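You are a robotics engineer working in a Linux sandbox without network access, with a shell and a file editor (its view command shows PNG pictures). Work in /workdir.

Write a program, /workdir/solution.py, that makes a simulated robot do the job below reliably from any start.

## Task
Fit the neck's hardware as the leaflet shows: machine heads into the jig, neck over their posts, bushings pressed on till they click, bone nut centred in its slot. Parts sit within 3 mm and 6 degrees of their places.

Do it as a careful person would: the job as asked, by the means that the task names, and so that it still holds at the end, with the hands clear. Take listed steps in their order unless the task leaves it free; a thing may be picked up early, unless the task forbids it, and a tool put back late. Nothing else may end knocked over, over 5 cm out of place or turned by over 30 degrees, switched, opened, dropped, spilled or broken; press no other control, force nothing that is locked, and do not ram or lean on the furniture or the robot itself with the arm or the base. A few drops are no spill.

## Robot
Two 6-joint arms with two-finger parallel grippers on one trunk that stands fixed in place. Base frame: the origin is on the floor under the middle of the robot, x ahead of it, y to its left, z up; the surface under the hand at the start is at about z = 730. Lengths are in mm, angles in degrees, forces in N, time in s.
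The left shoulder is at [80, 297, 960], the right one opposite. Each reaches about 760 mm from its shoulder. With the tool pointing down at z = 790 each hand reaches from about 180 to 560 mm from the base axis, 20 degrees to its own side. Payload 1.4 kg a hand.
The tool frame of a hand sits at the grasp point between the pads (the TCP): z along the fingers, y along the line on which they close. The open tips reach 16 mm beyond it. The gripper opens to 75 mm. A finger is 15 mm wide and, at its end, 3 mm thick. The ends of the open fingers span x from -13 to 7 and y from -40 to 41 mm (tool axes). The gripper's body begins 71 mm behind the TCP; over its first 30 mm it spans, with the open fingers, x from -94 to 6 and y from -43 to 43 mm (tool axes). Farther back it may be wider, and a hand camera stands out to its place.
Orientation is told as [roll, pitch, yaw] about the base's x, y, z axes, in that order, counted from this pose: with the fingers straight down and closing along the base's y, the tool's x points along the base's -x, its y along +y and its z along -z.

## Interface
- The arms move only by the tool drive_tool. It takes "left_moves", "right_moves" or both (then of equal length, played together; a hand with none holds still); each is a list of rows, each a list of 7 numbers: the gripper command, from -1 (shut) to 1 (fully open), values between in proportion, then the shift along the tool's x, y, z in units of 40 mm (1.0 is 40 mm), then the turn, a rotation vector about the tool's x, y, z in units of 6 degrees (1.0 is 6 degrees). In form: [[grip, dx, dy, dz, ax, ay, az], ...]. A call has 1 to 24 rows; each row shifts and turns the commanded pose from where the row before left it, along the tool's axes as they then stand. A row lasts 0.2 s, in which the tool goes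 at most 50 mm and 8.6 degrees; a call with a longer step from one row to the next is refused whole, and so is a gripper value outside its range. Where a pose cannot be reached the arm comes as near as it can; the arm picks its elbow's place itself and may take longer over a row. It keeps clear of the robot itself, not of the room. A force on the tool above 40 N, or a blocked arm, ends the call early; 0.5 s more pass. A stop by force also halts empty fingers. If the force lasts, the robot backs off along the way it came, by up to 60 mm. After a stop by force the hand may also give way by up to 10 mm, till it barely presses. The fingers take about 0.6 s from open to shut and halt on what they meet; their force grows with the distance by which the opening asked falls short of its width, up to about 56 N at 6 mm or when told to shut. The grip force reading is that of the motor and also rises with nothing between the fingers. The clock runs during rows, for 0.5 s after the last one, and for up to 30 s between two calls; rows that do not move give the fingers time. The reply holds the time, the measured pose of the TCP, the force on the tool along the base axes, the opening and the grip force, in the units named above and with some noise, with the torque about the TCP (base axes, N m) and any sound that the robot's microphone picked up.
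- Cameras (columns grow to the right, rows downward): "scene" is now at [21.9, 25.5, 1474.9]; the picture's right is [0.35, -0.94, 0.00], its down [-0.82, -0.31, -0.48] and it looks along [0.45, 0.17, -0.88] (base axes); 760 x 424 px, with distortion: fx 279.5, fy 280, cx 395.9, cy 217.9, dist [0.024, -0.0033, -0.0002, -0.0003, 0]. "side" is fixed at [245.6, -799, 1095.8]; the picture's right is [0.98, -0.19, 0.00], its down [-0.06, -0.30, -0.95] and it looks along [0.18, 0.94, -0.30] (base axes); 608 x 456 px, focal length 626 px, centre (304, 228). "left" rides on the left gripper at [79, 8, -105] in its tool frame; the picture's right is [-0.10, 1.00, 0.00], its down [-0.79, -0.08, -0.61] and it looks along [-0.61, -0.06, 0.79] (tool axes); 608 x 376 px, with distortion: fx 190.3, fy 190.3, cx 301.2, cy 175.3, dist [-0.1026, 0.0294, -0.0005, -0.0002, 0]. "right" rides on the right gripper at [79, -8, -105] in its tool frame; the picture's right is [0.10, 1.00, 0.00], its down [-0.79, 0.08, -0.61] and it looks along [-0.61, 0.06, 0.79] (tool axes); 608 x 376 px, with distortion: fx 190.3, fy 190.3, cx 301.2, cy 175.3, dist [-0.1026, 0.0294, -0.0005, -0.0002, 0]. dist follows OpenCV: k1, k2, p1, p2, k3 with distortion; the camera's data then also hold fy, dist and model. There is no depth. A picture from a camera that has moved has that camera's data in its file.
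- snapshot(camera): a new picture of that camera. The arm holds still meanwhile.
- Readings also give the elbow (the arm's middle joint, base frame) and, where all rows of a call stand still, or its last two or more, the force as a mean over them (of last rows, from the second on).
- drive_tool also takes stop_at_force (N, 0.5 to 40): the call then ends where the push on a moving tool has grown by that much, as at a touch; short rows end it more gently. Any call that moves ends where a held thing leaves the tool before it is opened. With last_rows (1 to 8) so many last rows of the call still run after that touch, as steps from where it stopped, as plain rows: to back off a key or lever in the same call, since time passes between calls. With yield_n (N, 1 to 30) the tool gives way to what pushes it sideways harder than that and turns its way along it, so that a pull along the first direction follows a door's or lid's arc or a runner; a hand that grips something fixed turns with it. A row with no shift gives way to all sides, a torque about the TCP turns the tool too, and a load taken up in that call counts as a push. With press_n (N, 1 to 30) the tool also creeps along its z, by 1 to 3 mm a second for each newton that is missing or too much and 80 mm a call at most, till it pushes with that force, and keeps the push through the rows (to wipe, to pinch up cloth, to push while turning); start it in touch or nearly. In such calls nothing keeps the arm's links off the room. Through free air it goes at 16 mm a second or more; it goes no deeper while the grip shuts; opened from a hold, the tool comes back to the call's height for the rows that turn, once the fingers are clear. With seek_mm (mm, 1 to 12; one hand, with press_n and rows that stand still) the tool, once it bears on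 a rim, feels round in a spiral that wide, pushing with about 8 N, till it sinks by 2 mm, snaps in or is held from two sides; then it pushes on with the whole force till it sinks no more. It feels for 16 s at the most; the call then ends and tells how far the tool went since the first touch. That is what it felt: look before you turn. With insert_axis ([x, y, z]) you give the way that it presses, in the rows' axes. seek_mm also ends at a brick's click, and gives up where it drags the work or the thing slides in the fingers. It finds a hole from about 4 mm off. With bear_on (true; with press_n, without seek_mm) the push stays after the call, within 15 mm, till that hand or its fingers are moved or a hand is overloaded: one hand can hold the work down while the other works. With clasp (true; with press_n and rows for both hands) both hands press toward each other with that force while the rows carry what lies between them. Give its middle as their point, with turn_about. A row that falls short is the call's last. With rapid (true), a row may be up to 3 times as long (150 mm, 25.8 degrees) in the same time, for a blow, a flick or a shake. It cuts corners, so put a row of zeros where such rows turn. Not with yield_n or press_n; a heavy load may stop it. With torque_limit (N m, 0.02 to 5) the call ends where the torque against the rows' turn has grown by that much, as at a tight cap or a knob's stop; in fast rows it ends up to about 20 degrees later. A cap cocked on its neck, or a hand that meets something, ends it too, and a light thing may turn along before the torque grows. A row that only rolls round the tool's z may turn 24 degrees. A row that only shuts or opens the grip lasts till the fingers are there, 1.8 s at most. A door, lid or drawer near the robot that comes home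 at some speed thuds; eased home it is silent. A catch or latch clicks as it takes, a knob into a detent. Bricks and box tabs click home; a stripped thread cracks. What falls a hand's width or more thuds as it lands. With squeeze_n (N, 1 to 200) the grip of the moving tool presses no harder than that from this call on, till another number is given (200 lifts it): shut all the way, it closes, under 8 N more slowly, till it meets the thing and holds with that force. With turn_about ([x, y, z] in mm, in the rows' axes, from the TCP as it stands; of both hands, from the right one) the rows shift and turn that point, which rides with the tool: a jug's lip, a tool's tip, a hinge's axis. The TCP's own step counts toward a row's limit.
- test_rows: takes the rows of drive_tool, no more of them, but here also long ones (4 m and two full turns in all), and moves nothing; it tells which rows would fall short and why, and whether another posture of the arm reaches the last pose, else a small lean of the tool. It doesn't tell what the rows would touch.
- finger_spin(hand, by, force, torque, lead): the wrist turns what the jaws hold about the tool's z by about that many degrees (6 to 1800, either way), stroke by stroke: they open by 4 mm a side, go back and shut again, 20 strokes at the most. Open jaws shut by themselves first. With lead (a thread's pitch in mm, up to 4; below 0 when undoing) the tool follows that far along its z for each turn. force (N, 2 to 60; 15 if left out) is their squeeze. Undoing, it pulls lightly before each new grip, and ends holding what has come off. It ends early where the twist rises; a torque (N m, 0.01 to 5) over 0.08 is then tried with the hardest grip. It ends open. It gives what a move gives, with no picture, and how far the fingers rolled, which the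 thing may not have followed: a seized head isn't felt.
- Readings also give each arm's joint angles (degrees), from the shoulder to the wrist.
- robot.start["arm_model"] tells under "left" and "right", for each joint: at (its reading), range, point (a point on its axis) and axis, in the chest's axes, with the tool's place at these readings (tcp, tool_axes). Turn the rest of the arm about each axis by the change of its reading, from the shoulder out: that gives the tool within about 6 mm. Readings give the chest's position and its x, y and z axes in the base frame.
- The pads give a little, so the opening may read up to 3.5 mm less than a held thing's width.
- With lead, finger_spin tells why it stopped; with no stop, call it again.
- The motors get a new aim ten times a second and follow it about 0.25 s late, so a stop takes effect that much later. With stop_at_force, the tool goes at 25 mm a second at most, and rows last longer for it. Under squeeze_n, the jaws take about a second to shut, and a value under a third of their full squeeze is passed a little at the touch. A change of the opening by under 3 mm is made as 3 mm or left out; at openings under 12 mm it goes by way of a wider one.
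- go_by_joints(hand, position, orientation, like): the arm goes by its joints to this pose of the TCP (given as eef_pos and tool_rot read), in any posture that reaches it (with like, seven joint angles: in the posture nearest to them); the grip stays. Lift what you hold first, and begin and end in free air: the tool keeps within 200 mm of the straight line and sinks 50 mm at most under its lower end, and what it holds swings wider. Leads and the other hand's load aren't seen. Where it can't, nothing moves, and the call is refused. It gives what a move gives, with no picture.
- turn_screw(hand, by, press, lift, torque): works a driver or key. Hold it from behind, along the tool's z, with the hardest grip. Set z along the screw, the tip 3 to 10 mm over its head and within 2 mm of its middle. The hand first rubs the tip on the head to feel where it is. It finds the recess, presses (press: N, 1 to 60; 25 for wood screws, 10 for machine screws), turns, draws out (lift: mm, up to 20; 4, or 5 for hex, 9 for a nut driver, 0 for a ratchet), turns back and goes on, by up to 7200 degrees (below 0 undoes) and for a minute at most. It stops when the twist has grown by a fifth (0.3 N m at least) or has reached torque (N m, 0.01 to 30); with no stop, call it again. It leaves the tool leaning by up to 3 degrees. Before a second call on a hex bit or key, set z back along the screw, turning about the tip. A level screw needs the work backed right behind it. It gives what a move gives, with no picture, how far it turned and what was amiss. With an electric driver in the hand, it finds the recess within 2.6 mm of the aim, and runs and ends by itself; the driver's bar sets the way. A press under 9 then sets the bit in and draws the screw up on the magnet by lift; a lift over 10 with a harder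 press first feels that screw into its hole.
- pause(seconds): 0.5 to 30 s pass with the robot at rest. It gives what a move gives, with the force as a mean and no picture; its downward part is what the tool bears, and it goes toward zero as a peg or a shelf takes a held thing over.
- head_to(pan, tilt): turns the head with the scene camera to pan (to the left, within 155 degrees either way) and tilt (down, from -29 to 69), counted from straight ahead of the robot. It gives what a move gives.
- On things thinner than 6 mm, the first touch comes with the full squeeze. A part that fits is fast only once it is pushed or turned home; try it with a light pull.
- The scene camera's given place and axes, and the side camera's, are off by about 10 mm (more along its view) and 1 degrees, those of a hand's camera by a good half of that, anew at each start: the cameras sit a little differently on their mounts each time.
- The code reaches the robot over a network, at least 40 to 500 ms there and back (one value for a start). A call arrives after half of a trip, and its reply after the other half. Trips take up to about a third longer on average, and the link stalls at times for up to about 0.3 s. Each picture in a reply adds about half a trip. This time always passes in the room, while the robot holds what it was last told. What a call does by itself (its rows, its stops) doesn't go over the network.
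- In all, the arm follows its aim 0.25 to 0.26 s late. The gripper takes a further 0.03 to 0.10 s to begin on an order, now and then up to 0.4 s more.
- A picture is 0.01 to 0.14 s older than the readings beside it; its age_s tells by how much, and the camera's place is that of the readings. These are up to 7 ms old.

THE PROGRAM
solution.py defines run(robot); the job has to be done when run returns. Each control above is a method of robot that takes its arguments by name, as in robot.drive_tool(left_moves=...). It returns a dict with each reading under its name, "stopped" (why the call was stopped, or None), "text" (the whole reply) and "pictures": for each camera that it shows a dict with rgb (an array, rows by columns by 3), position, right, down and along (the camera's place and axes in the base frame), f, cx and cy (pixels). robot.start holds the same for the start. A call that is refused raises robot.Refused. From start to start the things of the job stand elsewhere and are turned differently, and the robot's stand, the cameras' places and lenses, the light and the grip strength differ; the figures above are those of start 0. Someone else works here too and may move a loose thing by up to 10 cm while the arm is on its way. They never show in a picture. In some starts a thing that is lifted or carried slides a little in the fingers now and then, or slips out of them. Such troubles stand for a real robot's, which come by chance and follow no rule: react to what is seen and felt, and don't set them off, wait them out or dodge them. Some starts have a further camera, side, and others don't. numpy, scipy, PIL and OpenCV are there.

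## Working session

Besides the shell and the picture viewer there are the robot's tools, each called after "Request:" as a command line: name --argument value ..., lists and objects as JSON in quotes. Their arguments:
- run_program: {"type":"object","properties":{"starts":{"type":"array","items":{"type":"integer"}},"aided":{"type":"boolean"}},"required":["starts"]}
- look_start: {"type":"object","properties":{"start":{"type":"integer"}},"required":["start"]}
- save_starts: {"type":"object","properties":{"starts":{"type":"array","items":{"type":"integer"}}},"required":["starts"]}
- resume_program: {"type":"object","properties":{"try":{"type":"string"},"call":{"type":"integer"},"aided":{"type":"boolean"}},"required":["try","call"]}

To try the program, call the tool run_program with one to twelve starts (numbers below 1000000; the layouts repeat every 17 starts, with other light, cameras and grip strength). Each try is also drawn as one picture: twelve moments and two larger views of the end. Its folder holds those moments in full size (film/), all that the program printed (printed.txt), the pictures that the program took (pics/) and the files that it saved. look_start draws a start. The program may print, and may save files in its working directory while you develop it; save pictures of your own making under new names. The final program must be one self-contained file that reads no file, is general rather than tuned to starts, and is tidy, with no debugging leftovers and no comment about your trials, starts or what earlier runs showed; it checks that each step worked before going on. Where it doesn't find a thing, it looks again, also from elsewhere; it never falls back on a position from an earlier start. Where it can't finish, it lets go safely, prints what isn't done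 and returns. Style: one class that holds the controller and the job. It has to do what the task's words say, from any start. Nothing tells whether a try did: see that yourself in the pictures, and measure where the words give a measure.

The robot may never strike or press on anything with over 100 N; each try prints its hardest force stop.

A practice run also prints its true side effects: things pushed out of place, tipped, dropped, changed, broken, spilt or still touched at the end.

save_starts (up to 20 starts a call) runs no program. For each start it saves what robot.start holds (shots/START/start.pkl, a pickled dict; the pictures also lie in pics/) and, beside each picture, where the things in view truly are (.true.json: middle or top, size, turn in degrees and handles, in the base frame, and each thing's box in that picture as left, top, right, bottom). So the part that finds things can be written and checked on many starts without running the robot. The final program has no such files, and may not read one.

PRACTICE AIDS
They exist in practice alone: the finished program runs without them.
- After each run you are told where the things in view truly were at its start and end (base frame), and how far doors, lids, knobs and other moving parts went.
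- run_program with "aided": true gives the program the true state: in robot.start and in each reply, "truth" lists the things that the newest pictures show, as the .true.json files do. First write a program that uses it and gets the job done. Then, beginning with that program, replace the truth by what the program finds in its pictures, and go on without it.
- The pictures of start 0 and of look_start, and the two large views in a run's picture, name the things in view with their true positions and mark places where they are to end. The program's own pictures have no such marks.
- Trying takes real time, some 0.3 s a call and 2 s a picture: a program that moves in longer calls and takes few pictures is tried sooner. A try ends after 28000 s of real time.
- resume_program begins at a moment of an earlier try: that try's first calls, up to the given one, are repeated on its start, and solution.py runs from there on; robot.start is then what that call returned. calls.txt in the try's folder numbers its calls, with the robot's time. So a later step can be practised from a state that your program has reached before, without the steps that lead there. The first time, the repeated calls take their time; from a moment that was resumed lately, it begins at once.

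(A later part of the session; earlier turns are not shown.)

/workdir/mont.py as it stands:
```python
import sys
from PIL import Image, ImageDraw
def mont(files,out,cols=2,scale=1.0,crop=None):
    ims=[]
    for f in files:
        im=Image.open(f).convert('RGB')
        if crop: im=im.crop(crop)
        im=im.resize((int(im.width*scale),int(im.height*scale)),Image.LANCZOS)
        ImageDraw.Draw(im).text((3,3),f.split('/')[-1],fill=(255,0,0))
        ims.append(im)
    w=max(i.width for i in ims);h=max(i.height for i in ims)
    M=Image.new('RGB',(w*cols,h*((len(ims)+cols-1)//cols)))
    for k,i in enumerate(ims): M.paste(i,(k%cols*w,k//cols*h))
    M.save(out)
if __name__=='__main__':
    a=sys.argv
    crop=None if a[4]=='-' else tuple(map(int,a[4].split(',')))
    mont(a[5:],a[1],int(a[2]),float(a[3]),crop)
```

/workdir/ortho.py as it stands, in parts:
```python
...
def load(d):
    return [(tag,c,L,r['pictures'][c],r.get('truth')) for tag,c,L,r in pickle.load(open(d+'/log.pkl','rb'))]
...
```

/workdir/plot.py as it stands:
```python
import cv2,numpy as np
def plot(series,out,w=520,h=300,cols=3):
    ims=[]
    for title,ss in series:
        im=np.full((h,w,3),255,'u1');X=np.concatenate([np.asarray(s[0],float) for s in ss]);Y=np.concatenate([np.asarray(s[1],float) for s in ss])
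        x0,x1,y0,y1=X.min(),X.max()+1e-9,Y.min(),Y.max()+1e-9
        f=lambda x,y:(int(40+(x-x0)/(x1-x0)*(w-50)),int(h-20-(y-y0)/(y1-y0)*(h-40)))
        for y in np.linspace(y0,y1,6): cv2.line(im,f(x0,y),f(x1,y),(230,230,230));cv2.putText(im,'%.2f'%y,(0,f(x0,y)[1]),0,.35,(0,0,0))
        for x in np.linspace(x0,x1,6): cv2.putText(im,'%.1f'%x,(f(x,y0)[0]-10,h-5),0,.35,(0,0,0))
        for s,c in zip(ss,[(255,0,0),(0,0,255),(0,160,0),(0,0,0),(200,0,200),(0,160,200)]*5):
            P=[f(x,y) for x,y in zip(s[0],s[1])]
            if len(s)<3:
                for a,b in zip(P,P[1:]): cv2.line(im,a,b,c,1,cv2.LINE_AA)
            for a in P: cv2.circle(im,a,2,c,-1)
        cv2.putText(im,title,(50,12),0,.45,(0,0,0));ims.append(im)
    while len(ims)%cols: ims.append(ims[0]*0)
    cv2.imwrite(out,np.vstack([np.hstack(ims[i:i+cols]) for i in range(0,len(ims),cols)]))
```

View /workdir/v/m.png

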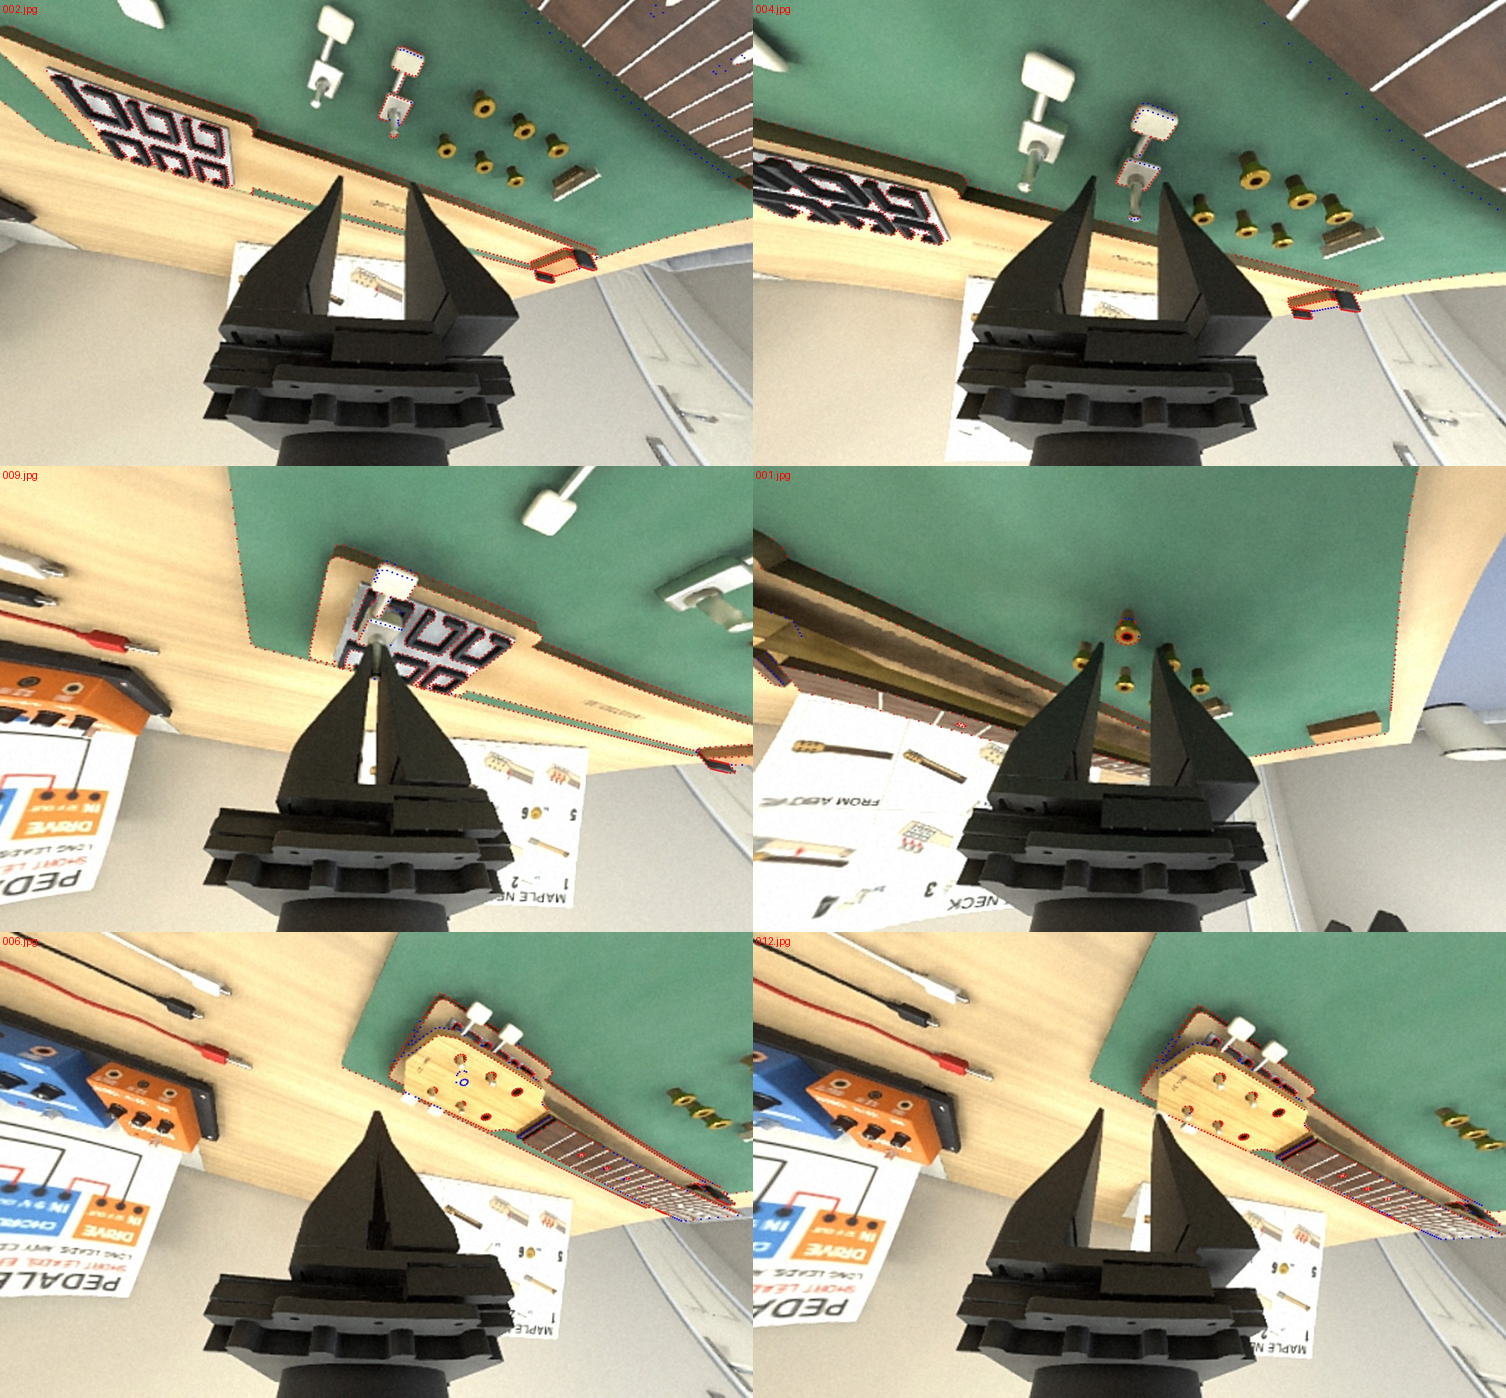

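```bash
cd /workdir && cat runs/015_start0/log.txt | grep -v match | head -70; python -c "
import pickle,numpy as np
s=pickle.load(open('shots/0/start.pkl','rb'));m=s['arm_model']['right'];print(m)
"
```

```text
VIEW 0 right t=265.3 call=187 cpu=0 [348.7 130.3 834.0 y-139.7 l159.9]
     est [351.99 131.91 751.96] [352.0 131.9 747.0 y-0.0 l0.0] true [([352.0, 132.0, 752.0], 90.0, 0, [747.0, 757.0])]
VIEW 1 right t=269.0 call=189 cpu=1 [348.7 131.1 781.1 y-140.0 l159.7]
     est [351.96 131.88 751.91] [352.0 131.9 746.9 y0.0 l0.0] true [([352.0, 132.0, 752.0], 90.0, 0, [747.0, 757.0])]
VIEW 2 right t=271.9 call=191 cpu=2 [348.2 130.5 765.9 y-140.0 l159.9]
     est [351.96 131.88 751.9 ] [352.0 131.9 746.9 y-0.0 l0.0] true [([352.0, 132.0, 752.0], 90.0, 0, [747.0, 757.0])]
   err [ 0.55 -1.15  1.28 -0.14 -0.   -0.1 ]
   shut right [348.2 130.2 765.5 y-139.9 l159.9] F [-1.7 -1.6  0.1] w 13.5 55.9
VIEW 3 right t=274.0 call=193 cpu=2 [348.2 130.2 765.5 y-139.9 l159.9]
     est [351.63 132.2  751.95] [351.7 132.1 747.0 y-0.1 l0.9] true [([352.0, 133.0, 752.0], 90.0, 2, [747.0, 757.0])]
VIEW 4 right t=277.9 call=195 cpu=2 [347.3 128.5 819.2 y-139.9 l160.8]
     est [350.47 129.99 805.38] [350.4 129.8 800.4 y-0.1 l1.8] true [([350.0, 131.0, 805.0], 90.0, 2, [800.0, 811.0])]
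VIEW 5 right t=282.1 call=197 cpu=3 [468.4 -130.4 845.8 y-160.2 l158.9]
     est [ 472.6  -129.28  832.32] [472.7 -129.3 827.3 y-20.0 l0.7] true [([473.0, -129.0, 832.0], 70.0, 1, [827.0, 838.0])]
   off [ 3.69  0.44 55.37  0.22 -0.64 -0.18]
   28 right [466.6 -131.3 817.1 y-160.3 l159.5] F [ 0.4 -0.5  0.1] w 13.5 56.2
VIEW 6 right t=286.0 call=199 cpu=4 [466.6 -131.3 817.1 y-160.3 l159.5]
     est [ 470.43 -129.92  803.47] [470.4 -129.9 798.5 y-20.0 l0.3] true [([470.0, -130.0, 804.0], 70.0, 1, [799.0, 809.0])]
   off [ 1.46 -0.23 26.49 -0.26 -0.08 -0.19]
   23 right [467.3 -130.6 816.5 y-160.3 l159.2] F [-0.2  0.3  0.8] w 13.5 55.9
VIEW 7 right t=288.3 call=201 cpu=5 [467.3 -130.6 816.5 y-160.3 l159.2]
     est [ 471.36 -128.88  803.07] [471.4 -128.9 798.1 y-20.0 l0.4] true [([471.0, -129.0, 803.0], 71.0, 1, [798.0, 809.0])]
   off [ 2.42  0.81 26.07 -0.17 -0.33 -0.15]
   23 right [467.2 -130.3 815.8 y-160.1 l159.0] F [-0.3  0.2  0.1] w 13.5 55.9
VIEW 8 right t=290.9 call=203 cpu=5 [467.2 -130.3 815.8 y-160.1 l159.0]
     est [ 471.1  -127.64  802.03] [471.1 -127.6 797.0 y-19.7 l0.4] true [([471.0, -128.0, 802.0], 71.0, 1, [797.0, 808.0])]
   off [ 2.16  2.1  25.03  0.13 -0.34  0.13]
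   12 right [467.1 -129.9 809.0 y-160.1 l159.0] F [-0.5  0.   4.8] w 13.5 55.6
VIEW 9 right t=293.9 call=205 cpu=6 [467.1 -129.9 809.0 y-160.1 l159.0]
     est [ 470.99 -127.68  795.39] [471.0 -127.7 790.4 y-19.7 l0.2] true [([471.0, -128.0, 796.0], 71.0, 1, [791.0, 801.0])]
   off [ 2.04  2.06 18.38  0.03 -0.22  0.11]
   6 right [467.3 -130.1 808.3 y-160.1 l158.9] F [-2.3  0.1  9. ] w 13.5 56.0
VIEW 10 right t=296.8 call=207 cpu=7 [467.3 -130.1 808.3 y-160.1 l158.9]
     est [ 471.55 -127.39  795.19] [471.6 -127.4 790.2 y-19.7 l0.2] true [([471.0, -127.0, 796.0], 71.0, 1, [791.0, 801.0])]
   off [ 2.59  2.35 18.17 -0.04 -0.17  0.08]
   0 right [467.8 -129.1 808.5 y-160.1 l158.4] F [-0.9  0.  11.2] w 13.5 56.4
VIEW 11 right t=299.9 call=209 cpu=7 [467.8 -129.1 808.5 y-160.1 l158.4]
     est [ 472.02 -127.07  795.13] [472.1 -127.1 790.1 y-19.8 l0.5] true [([472.0, -127.0, 796.0], 71.0, 1, [791.0, 801.0])]
   off [ 3.08  2.68 18.11  0.06 -0.51  0.06]
VIEW 12 right t=303.9 call=212 cpu=8 [467.7 -128.3 810.2 y-160.0 l158.2]
     est [ 472.13 -126.89  795.35] [472.2 -126.9 790.4 y-19.7 l0.6] true [([470.0, -119.0, 786.0], -39.0, 90, [776.0, 795.0])]
   off [ 3.2   2.86 18.32  0.06 -0.63  0.08]
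VIEW 13 right t=308.6 call=215 cpu=9 [467.4 -128.7 833.7 y-160.1 l158.1]
     est [ 472.13 -126.89  795.36] [472.2 -126.9 790.4 y-19.7 l0.6] true [([470.0, -119.0, 786.0], -39.0, 90, [776.0, 795.0])]
   off [ 3.18  2.86 18.33  0.06 -0.63  0.07]
   10 right [471.8 -127.2 822.4 y-160.1 l158.6] F [ 0.6 -0.2 -1.1] w 8.8 0.0
VIEW 14 right t=311.3 call=217 cpu=10 [471.8 -127.2 822.4 y-160.1 l158.6]
     est [ 472.14 -126.89  795.37] [472.2 -126.9 790.4 y-19.7 l0.6] true [([470.0, -119.0, 786.0], -39.0, 90, [776.0, 795.0])]
   err [-0.06 -0.21 -4.54  0.21 -0.46  0.  ]
   10 right [468.1 -128.8 825.0 y-160.1 l158.8] F [-0.4  0.3 -0.2] w 8.8 0.1
VIEW 15 right t=313.8 call=219 cpu=10 [468.1 -128.8 825.0 y-160.1 l158.8]
     est [ 472.14 -126.89  795.37] [472.2 -126.9 790.4 y-19.7 l0.6] true [([470.0, -119.0, 786.0], -39.0, 90, [776.0, 795.0])]
   err [ 3.86  1.29 -7.85  0.27 -0.61  0.  ]
   0 right [469.0 -128.5 812.8 y-160.1 l158.8] F [-1.   0.3 -0.6] w 8.8 0.0
VIEW 16 right t=316.6 call=221 cpu=11 [469.0 -128.5 812.8 y-160.1 l158.8]
     est [ 472.14 -126.89  795.37] [472.2 -126.9 790.4 y-19.7 l0.6] true [([470.0, -119.0, 786.0], -39.0, 90, [776.0, 795.0])]
   err [ 2.52  0.73  4.48  0.25 -0.6   0.  ]
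   press 5 [ 0.    1.49  0.93  1.22  0.17 -0.05] right [466.7 -128.9 811.1 y-160.0 l159.4] F [-0.1 -1.1 -0.1] w 8.8 0.1
   press 10 [ 0.    2.96  1.85  2.28  0.33 -0.1 ] right [449.0 -137.0 794.4 y-160.0 l163.9] F [-0.2  0.6  5. ] w 8.8 0.1
   press 15 [ 0.    4.21  2.48  1.69  0.5  -0.13] right [448.2 -136.7 792.5 y-159.9 l164.0] F [ 1.1 -0.3 13.7] w 8.8 0.1
   press 20 [ 0.    5.61  3.29  2.19  0.63 -0.17] right [447.7 -137.2 791.6 y-160.0 l164.2] F [ 0.6  0.1 17.2] w 8.8 0.0
   press 25 [ 0.    7.    4.09  2.62  0.84 -0.23] right [446.2 -137.4 790.0 y-159.9 l164.4] F [-1.   0.3 22.3] w 8.8 0.1
   press 30 [ 0.    8.36  4.87  2.94  0.96 -0.26] right [443.7 -138.4 786.2 y-159.9 l165.1] F [-0.4 -0.5 26.2] w 8.8 0.1
VIEW 17 right t=326.6 call=229 cpu=12 [449.1 -136.2 794.5 y-159.9 l163.7]
     est [ 472.14 -126.89  795.38] [472.2 -126.9 790.4 y-19.7 l0.6] true [([465.0, -119.0, 785.0], 3.0, 67, [774.0, 796.0])]
   off [ 3.17  2.87 18.32  0.05 -0.62  0.07]
VIEW 18 right t=331.3 call=231 cpu=12 [447.8 -136.7 854.3 y-160.0 l164.1]
     est [ 472.14 -126.89  795.39] [472.2 -126.9 790.4 y-19.7 l0.6] true [([465.0, -119.0, 785.0], 3.0, 67, [774.0, 796.0])]
   off [ 3.16  2.87 18.32  0.05 -0.62  0.07]
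VIEW 19 right t=337.0 call=234 cpu=13 [388.7 130.2 835.8 y-140.0 l152.1]
{'at': [32.59, 18.04, 0.0, 88.99, 72.86, 89.03, 31.82], 'range': [[-148.0, 173.0], [-88.0, 118.0], [0.0, 0.0], [2.0, 175.0], [-88.0, 88.0], [2.0, 178.0], [-118.0, 118.0]], 'point': [[60.0, -300.0, -40.9], [76.8, -289.2, 0.0], [76.8, -289.2, 0.0], [145.7, -245.2, 251.0], [357.9, -109.5, 236.6], [391.3, -88.2, 162.7], [357.8, -108.9, 127.3]], 'axis': [[0.0, 0.0, 1.0], [-0.5386, 0.8425, 0.0], [0.0, 0.0, 0.0], [-0.5386, 0.8425, 0.0], [-0.5386, 0.8425, 0.0], [-0.8425, -0.5386, -0.0019], [-0.0075, 0.0153, -0.9999]], 'slides': [False, False, False, False, False, False, False], 'tcp': [312.8, -107.5, -3.3], 'tool_axes': [[-0.9999, -0.0136, 0.0073], [-0.0135, 0.9998, 0.0154], [-0.0075, 0.0153, -0.9999]]}
```

```bash
cd /workdir && cat > crop.py <<'E'
import sys,pickle,cv2,numpy as np
# crop.py out cols scale x0,y0,x1,y1 pkl...
a=sys.argv;x0,y0,x1,y1=map(int,a[4].split(','));k=float(a[3]);cols=int(a[2]);ims=[]
for f in a[5:]:
    im=pickle.load(open(f,'rb'))['lens']['rgb'][y0:y1,x0:x1,::-1]
    im=cv2.resize(im,None,fx=k,fy=k,interpolation=cv2.INTER_CUBIC);cv2.putText(im,f.split('/')[1][:12]+' '+f[-7:-4],(3,12),0,.45,(0,0,255));ims.append(im)
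while len(ims)%cols: ims.append(ims[0]*0)
cv2.imwrite(a[1],np.vstack([np.hstack(ims[i:i+cols]) for i in range(0,len(ims),cols)]))
E
python crop.py v/m.png 3 4 240,100,360,190 runs/015_start0/im/00{2,4,5,6,7,8}.pkl runs/015_start0/im/01{0,2,4}.pkl
```

```text
(no output)
```

View /workdir/v/m.png

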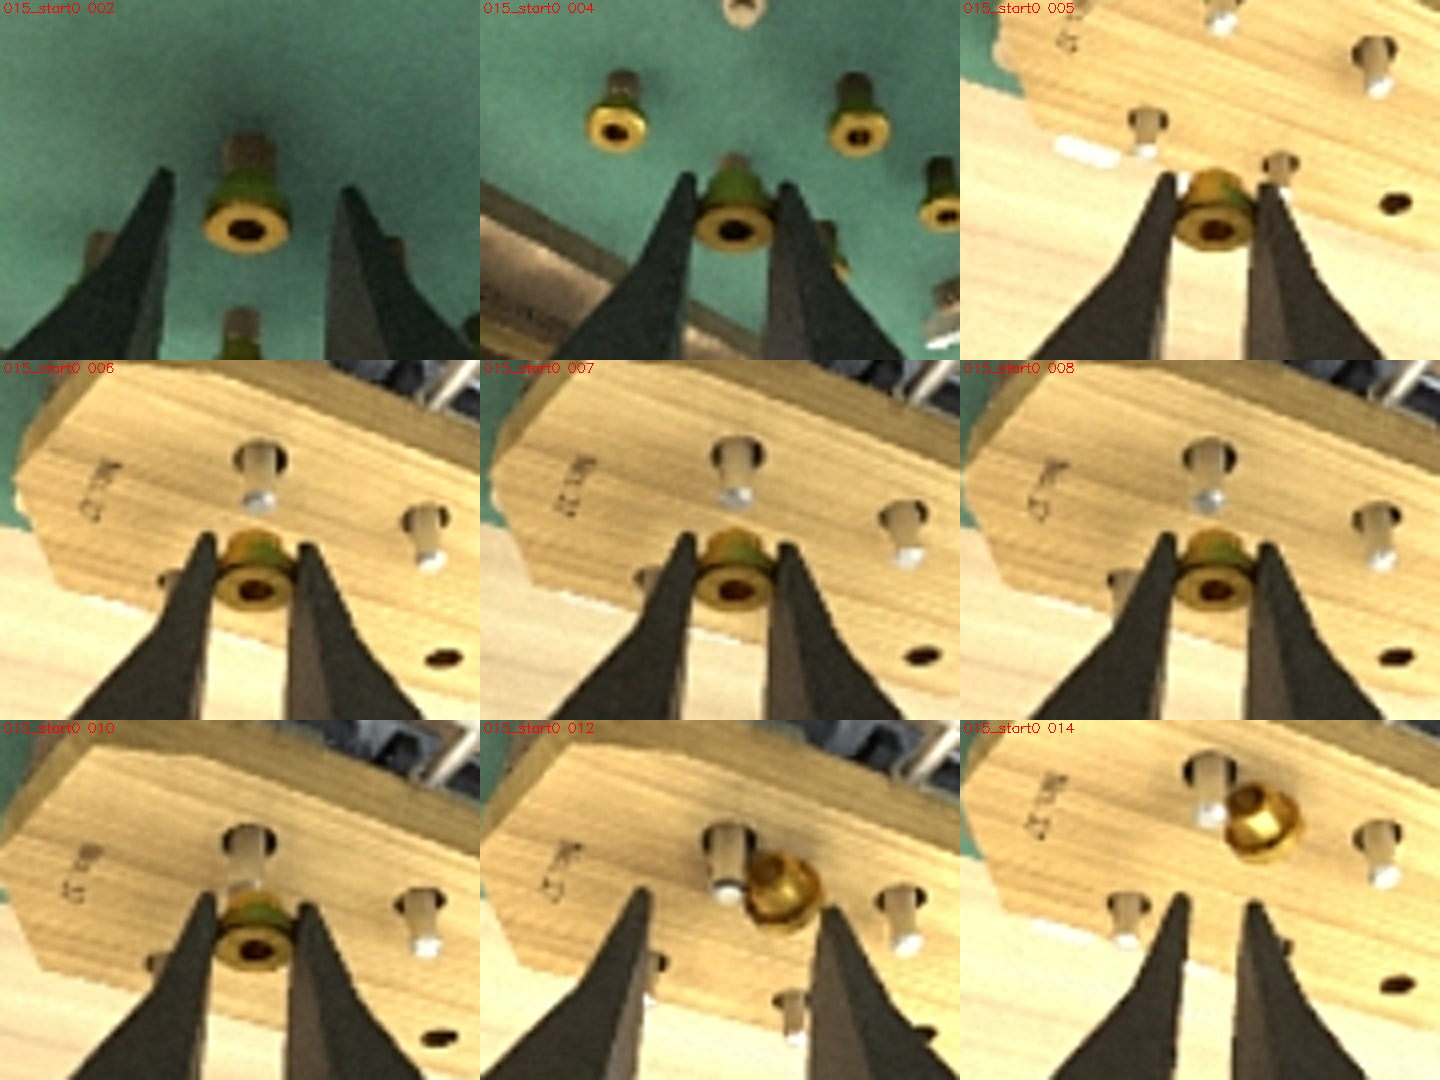

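```bash
cd /workdir && cat > t.py <<'E'
import pickle,numpy as np
from plot import plot
rec,lag=pickle.load(open('runs/016_start8/rec.pkl','rb'))
D=np.pi/180
S=[]
for j in range(6):
    a=np.array([r[0][j] for r in rec])/D;d=np.array([r[1][j] for r in rec])/D
    S.append((f'j{j}',[(a,d,0)]))
plot(S,'v/p.png',w=420,h=260)
E
python t.py; python crop.py v/m.png 2 1.2 0,0,608,376 runs/015_start0/im/000.pkl runs/015_start0/im/019.pkl;  python mont.py v/a.png 1 1 - v/p.png v/m.png; ls runs/015_start0 runs/015_start0/film; sed -n 1,12p runs/016_start8/log.txt | cut -c1-400
```

```text
runs/015_start0:
calls.txt
film
film.png
im
log.txt
pics
printed.txt
solution.py

runs/015_start0/film:
00_253s.png
01_269s.png
02_286s.png
03_286s.png
04_302s.png
05_319s.png
06_337s.png
07_357s.png
08_379s.png
09_379s.png
10_400s.png
11_405s.png
VIEW 0 left t=0.0 call=0 cpu=0 [334.8 253.4 954.8 y179.7 l179.5]
   match ['left'] [0.98] [270.] surp 1.1 [ 4.72 -0.95 -6.44  0.13  0.19 -0.02]
VIEW 1 right t=0.0 call=0 cpu=1 [269.9 -50.1 954.9 y-179.1 l179.1]
   match ['right'] [0.97] [275.] surp 1.2 [ 1.77 -2.03 -6.9   0.01 -0.08  0.14]
{'stopped': None, 'text': 'left hand would fall short: row 2 (row 2: joint 4 at its end (1 is at the shoulder); short by 312.0 mm and 0.0 degrees; no clear posture reaches the last pose from here)', 'left hand would fall short': 'row 2 (row 2: joint 4 at its end (1 is at the shoulder); short by 312.0 mm and 0.0 degrees; no clear posture reaches the last pose from here)', 'truth': [{'name': 'maple 
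{'stopped': None, 'text': 'every row is in reach', 'every row is in reach': '', 'truth': [{'name': 'maple guitar neck', 'centre': [426.0, 247.0, 765.0], 'size': [636.0, 74.0, 25.0], 'yaw': -90.0, 'tilt': 0, 'foot_top_z': [753.0, 778.0]}, {'name': 'treble machine head', 'centre': [507.0, 181.0, 757.0], 'size': [24.0, 50.0, 37.0], 'yaw': 125.0, 'tilt': 0, 'foot_top_z': [739.0, 776.0]}, {'name': 'tre
{'stopped': None, 'text': "left hand would fall short: row 1 (row 1: the arm would meet the robot's body; short by 15.0 mm and 0.0 degrees; no clear posture reaches the last pose from here)", 'left hand would fall short': "row 1 (row 1: the arm would meet the robot's body; short by 15.0 mm and 0.0 degrees; no clear posture reaches the last pose from here)", 'truth': [{'name': 'maple guitar neck', 
VIEW 2 right t=4.3 call=2 cpu=1 [445.2 -10.6 848.5 y-150.2 l178.0]
   match ['board', 'jig', 'neck'] [0.87 0.92 0.72] [ 295.  709. 1040.] surp 1.7 [-14.89   5.29   1.72   1.17   1.97   2.76]
    neck [426.0 7.0 753.0 y0.0 l0.0] jig [640.1 6.8 739.0 y0.0 l0.0] [([426.0, 247.0, 765.0], -90.0, 0, [753.0, 778.0])] [([640.0, 256.0, 758.0], -90.0, 0, [739.0, 777.0])]
VIEW 3 left t=9.5 call=4 cpu=2 [386.7 256.0 874.4 y90.4 l160.0]
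   match ['board', 'jig', 'neck'] [1.   0.99 0.84] [180. 580. 528.] surp 1.4 [ -3.35  -6.07 -12.05  -2.29   1.61  -0.2 ]
```

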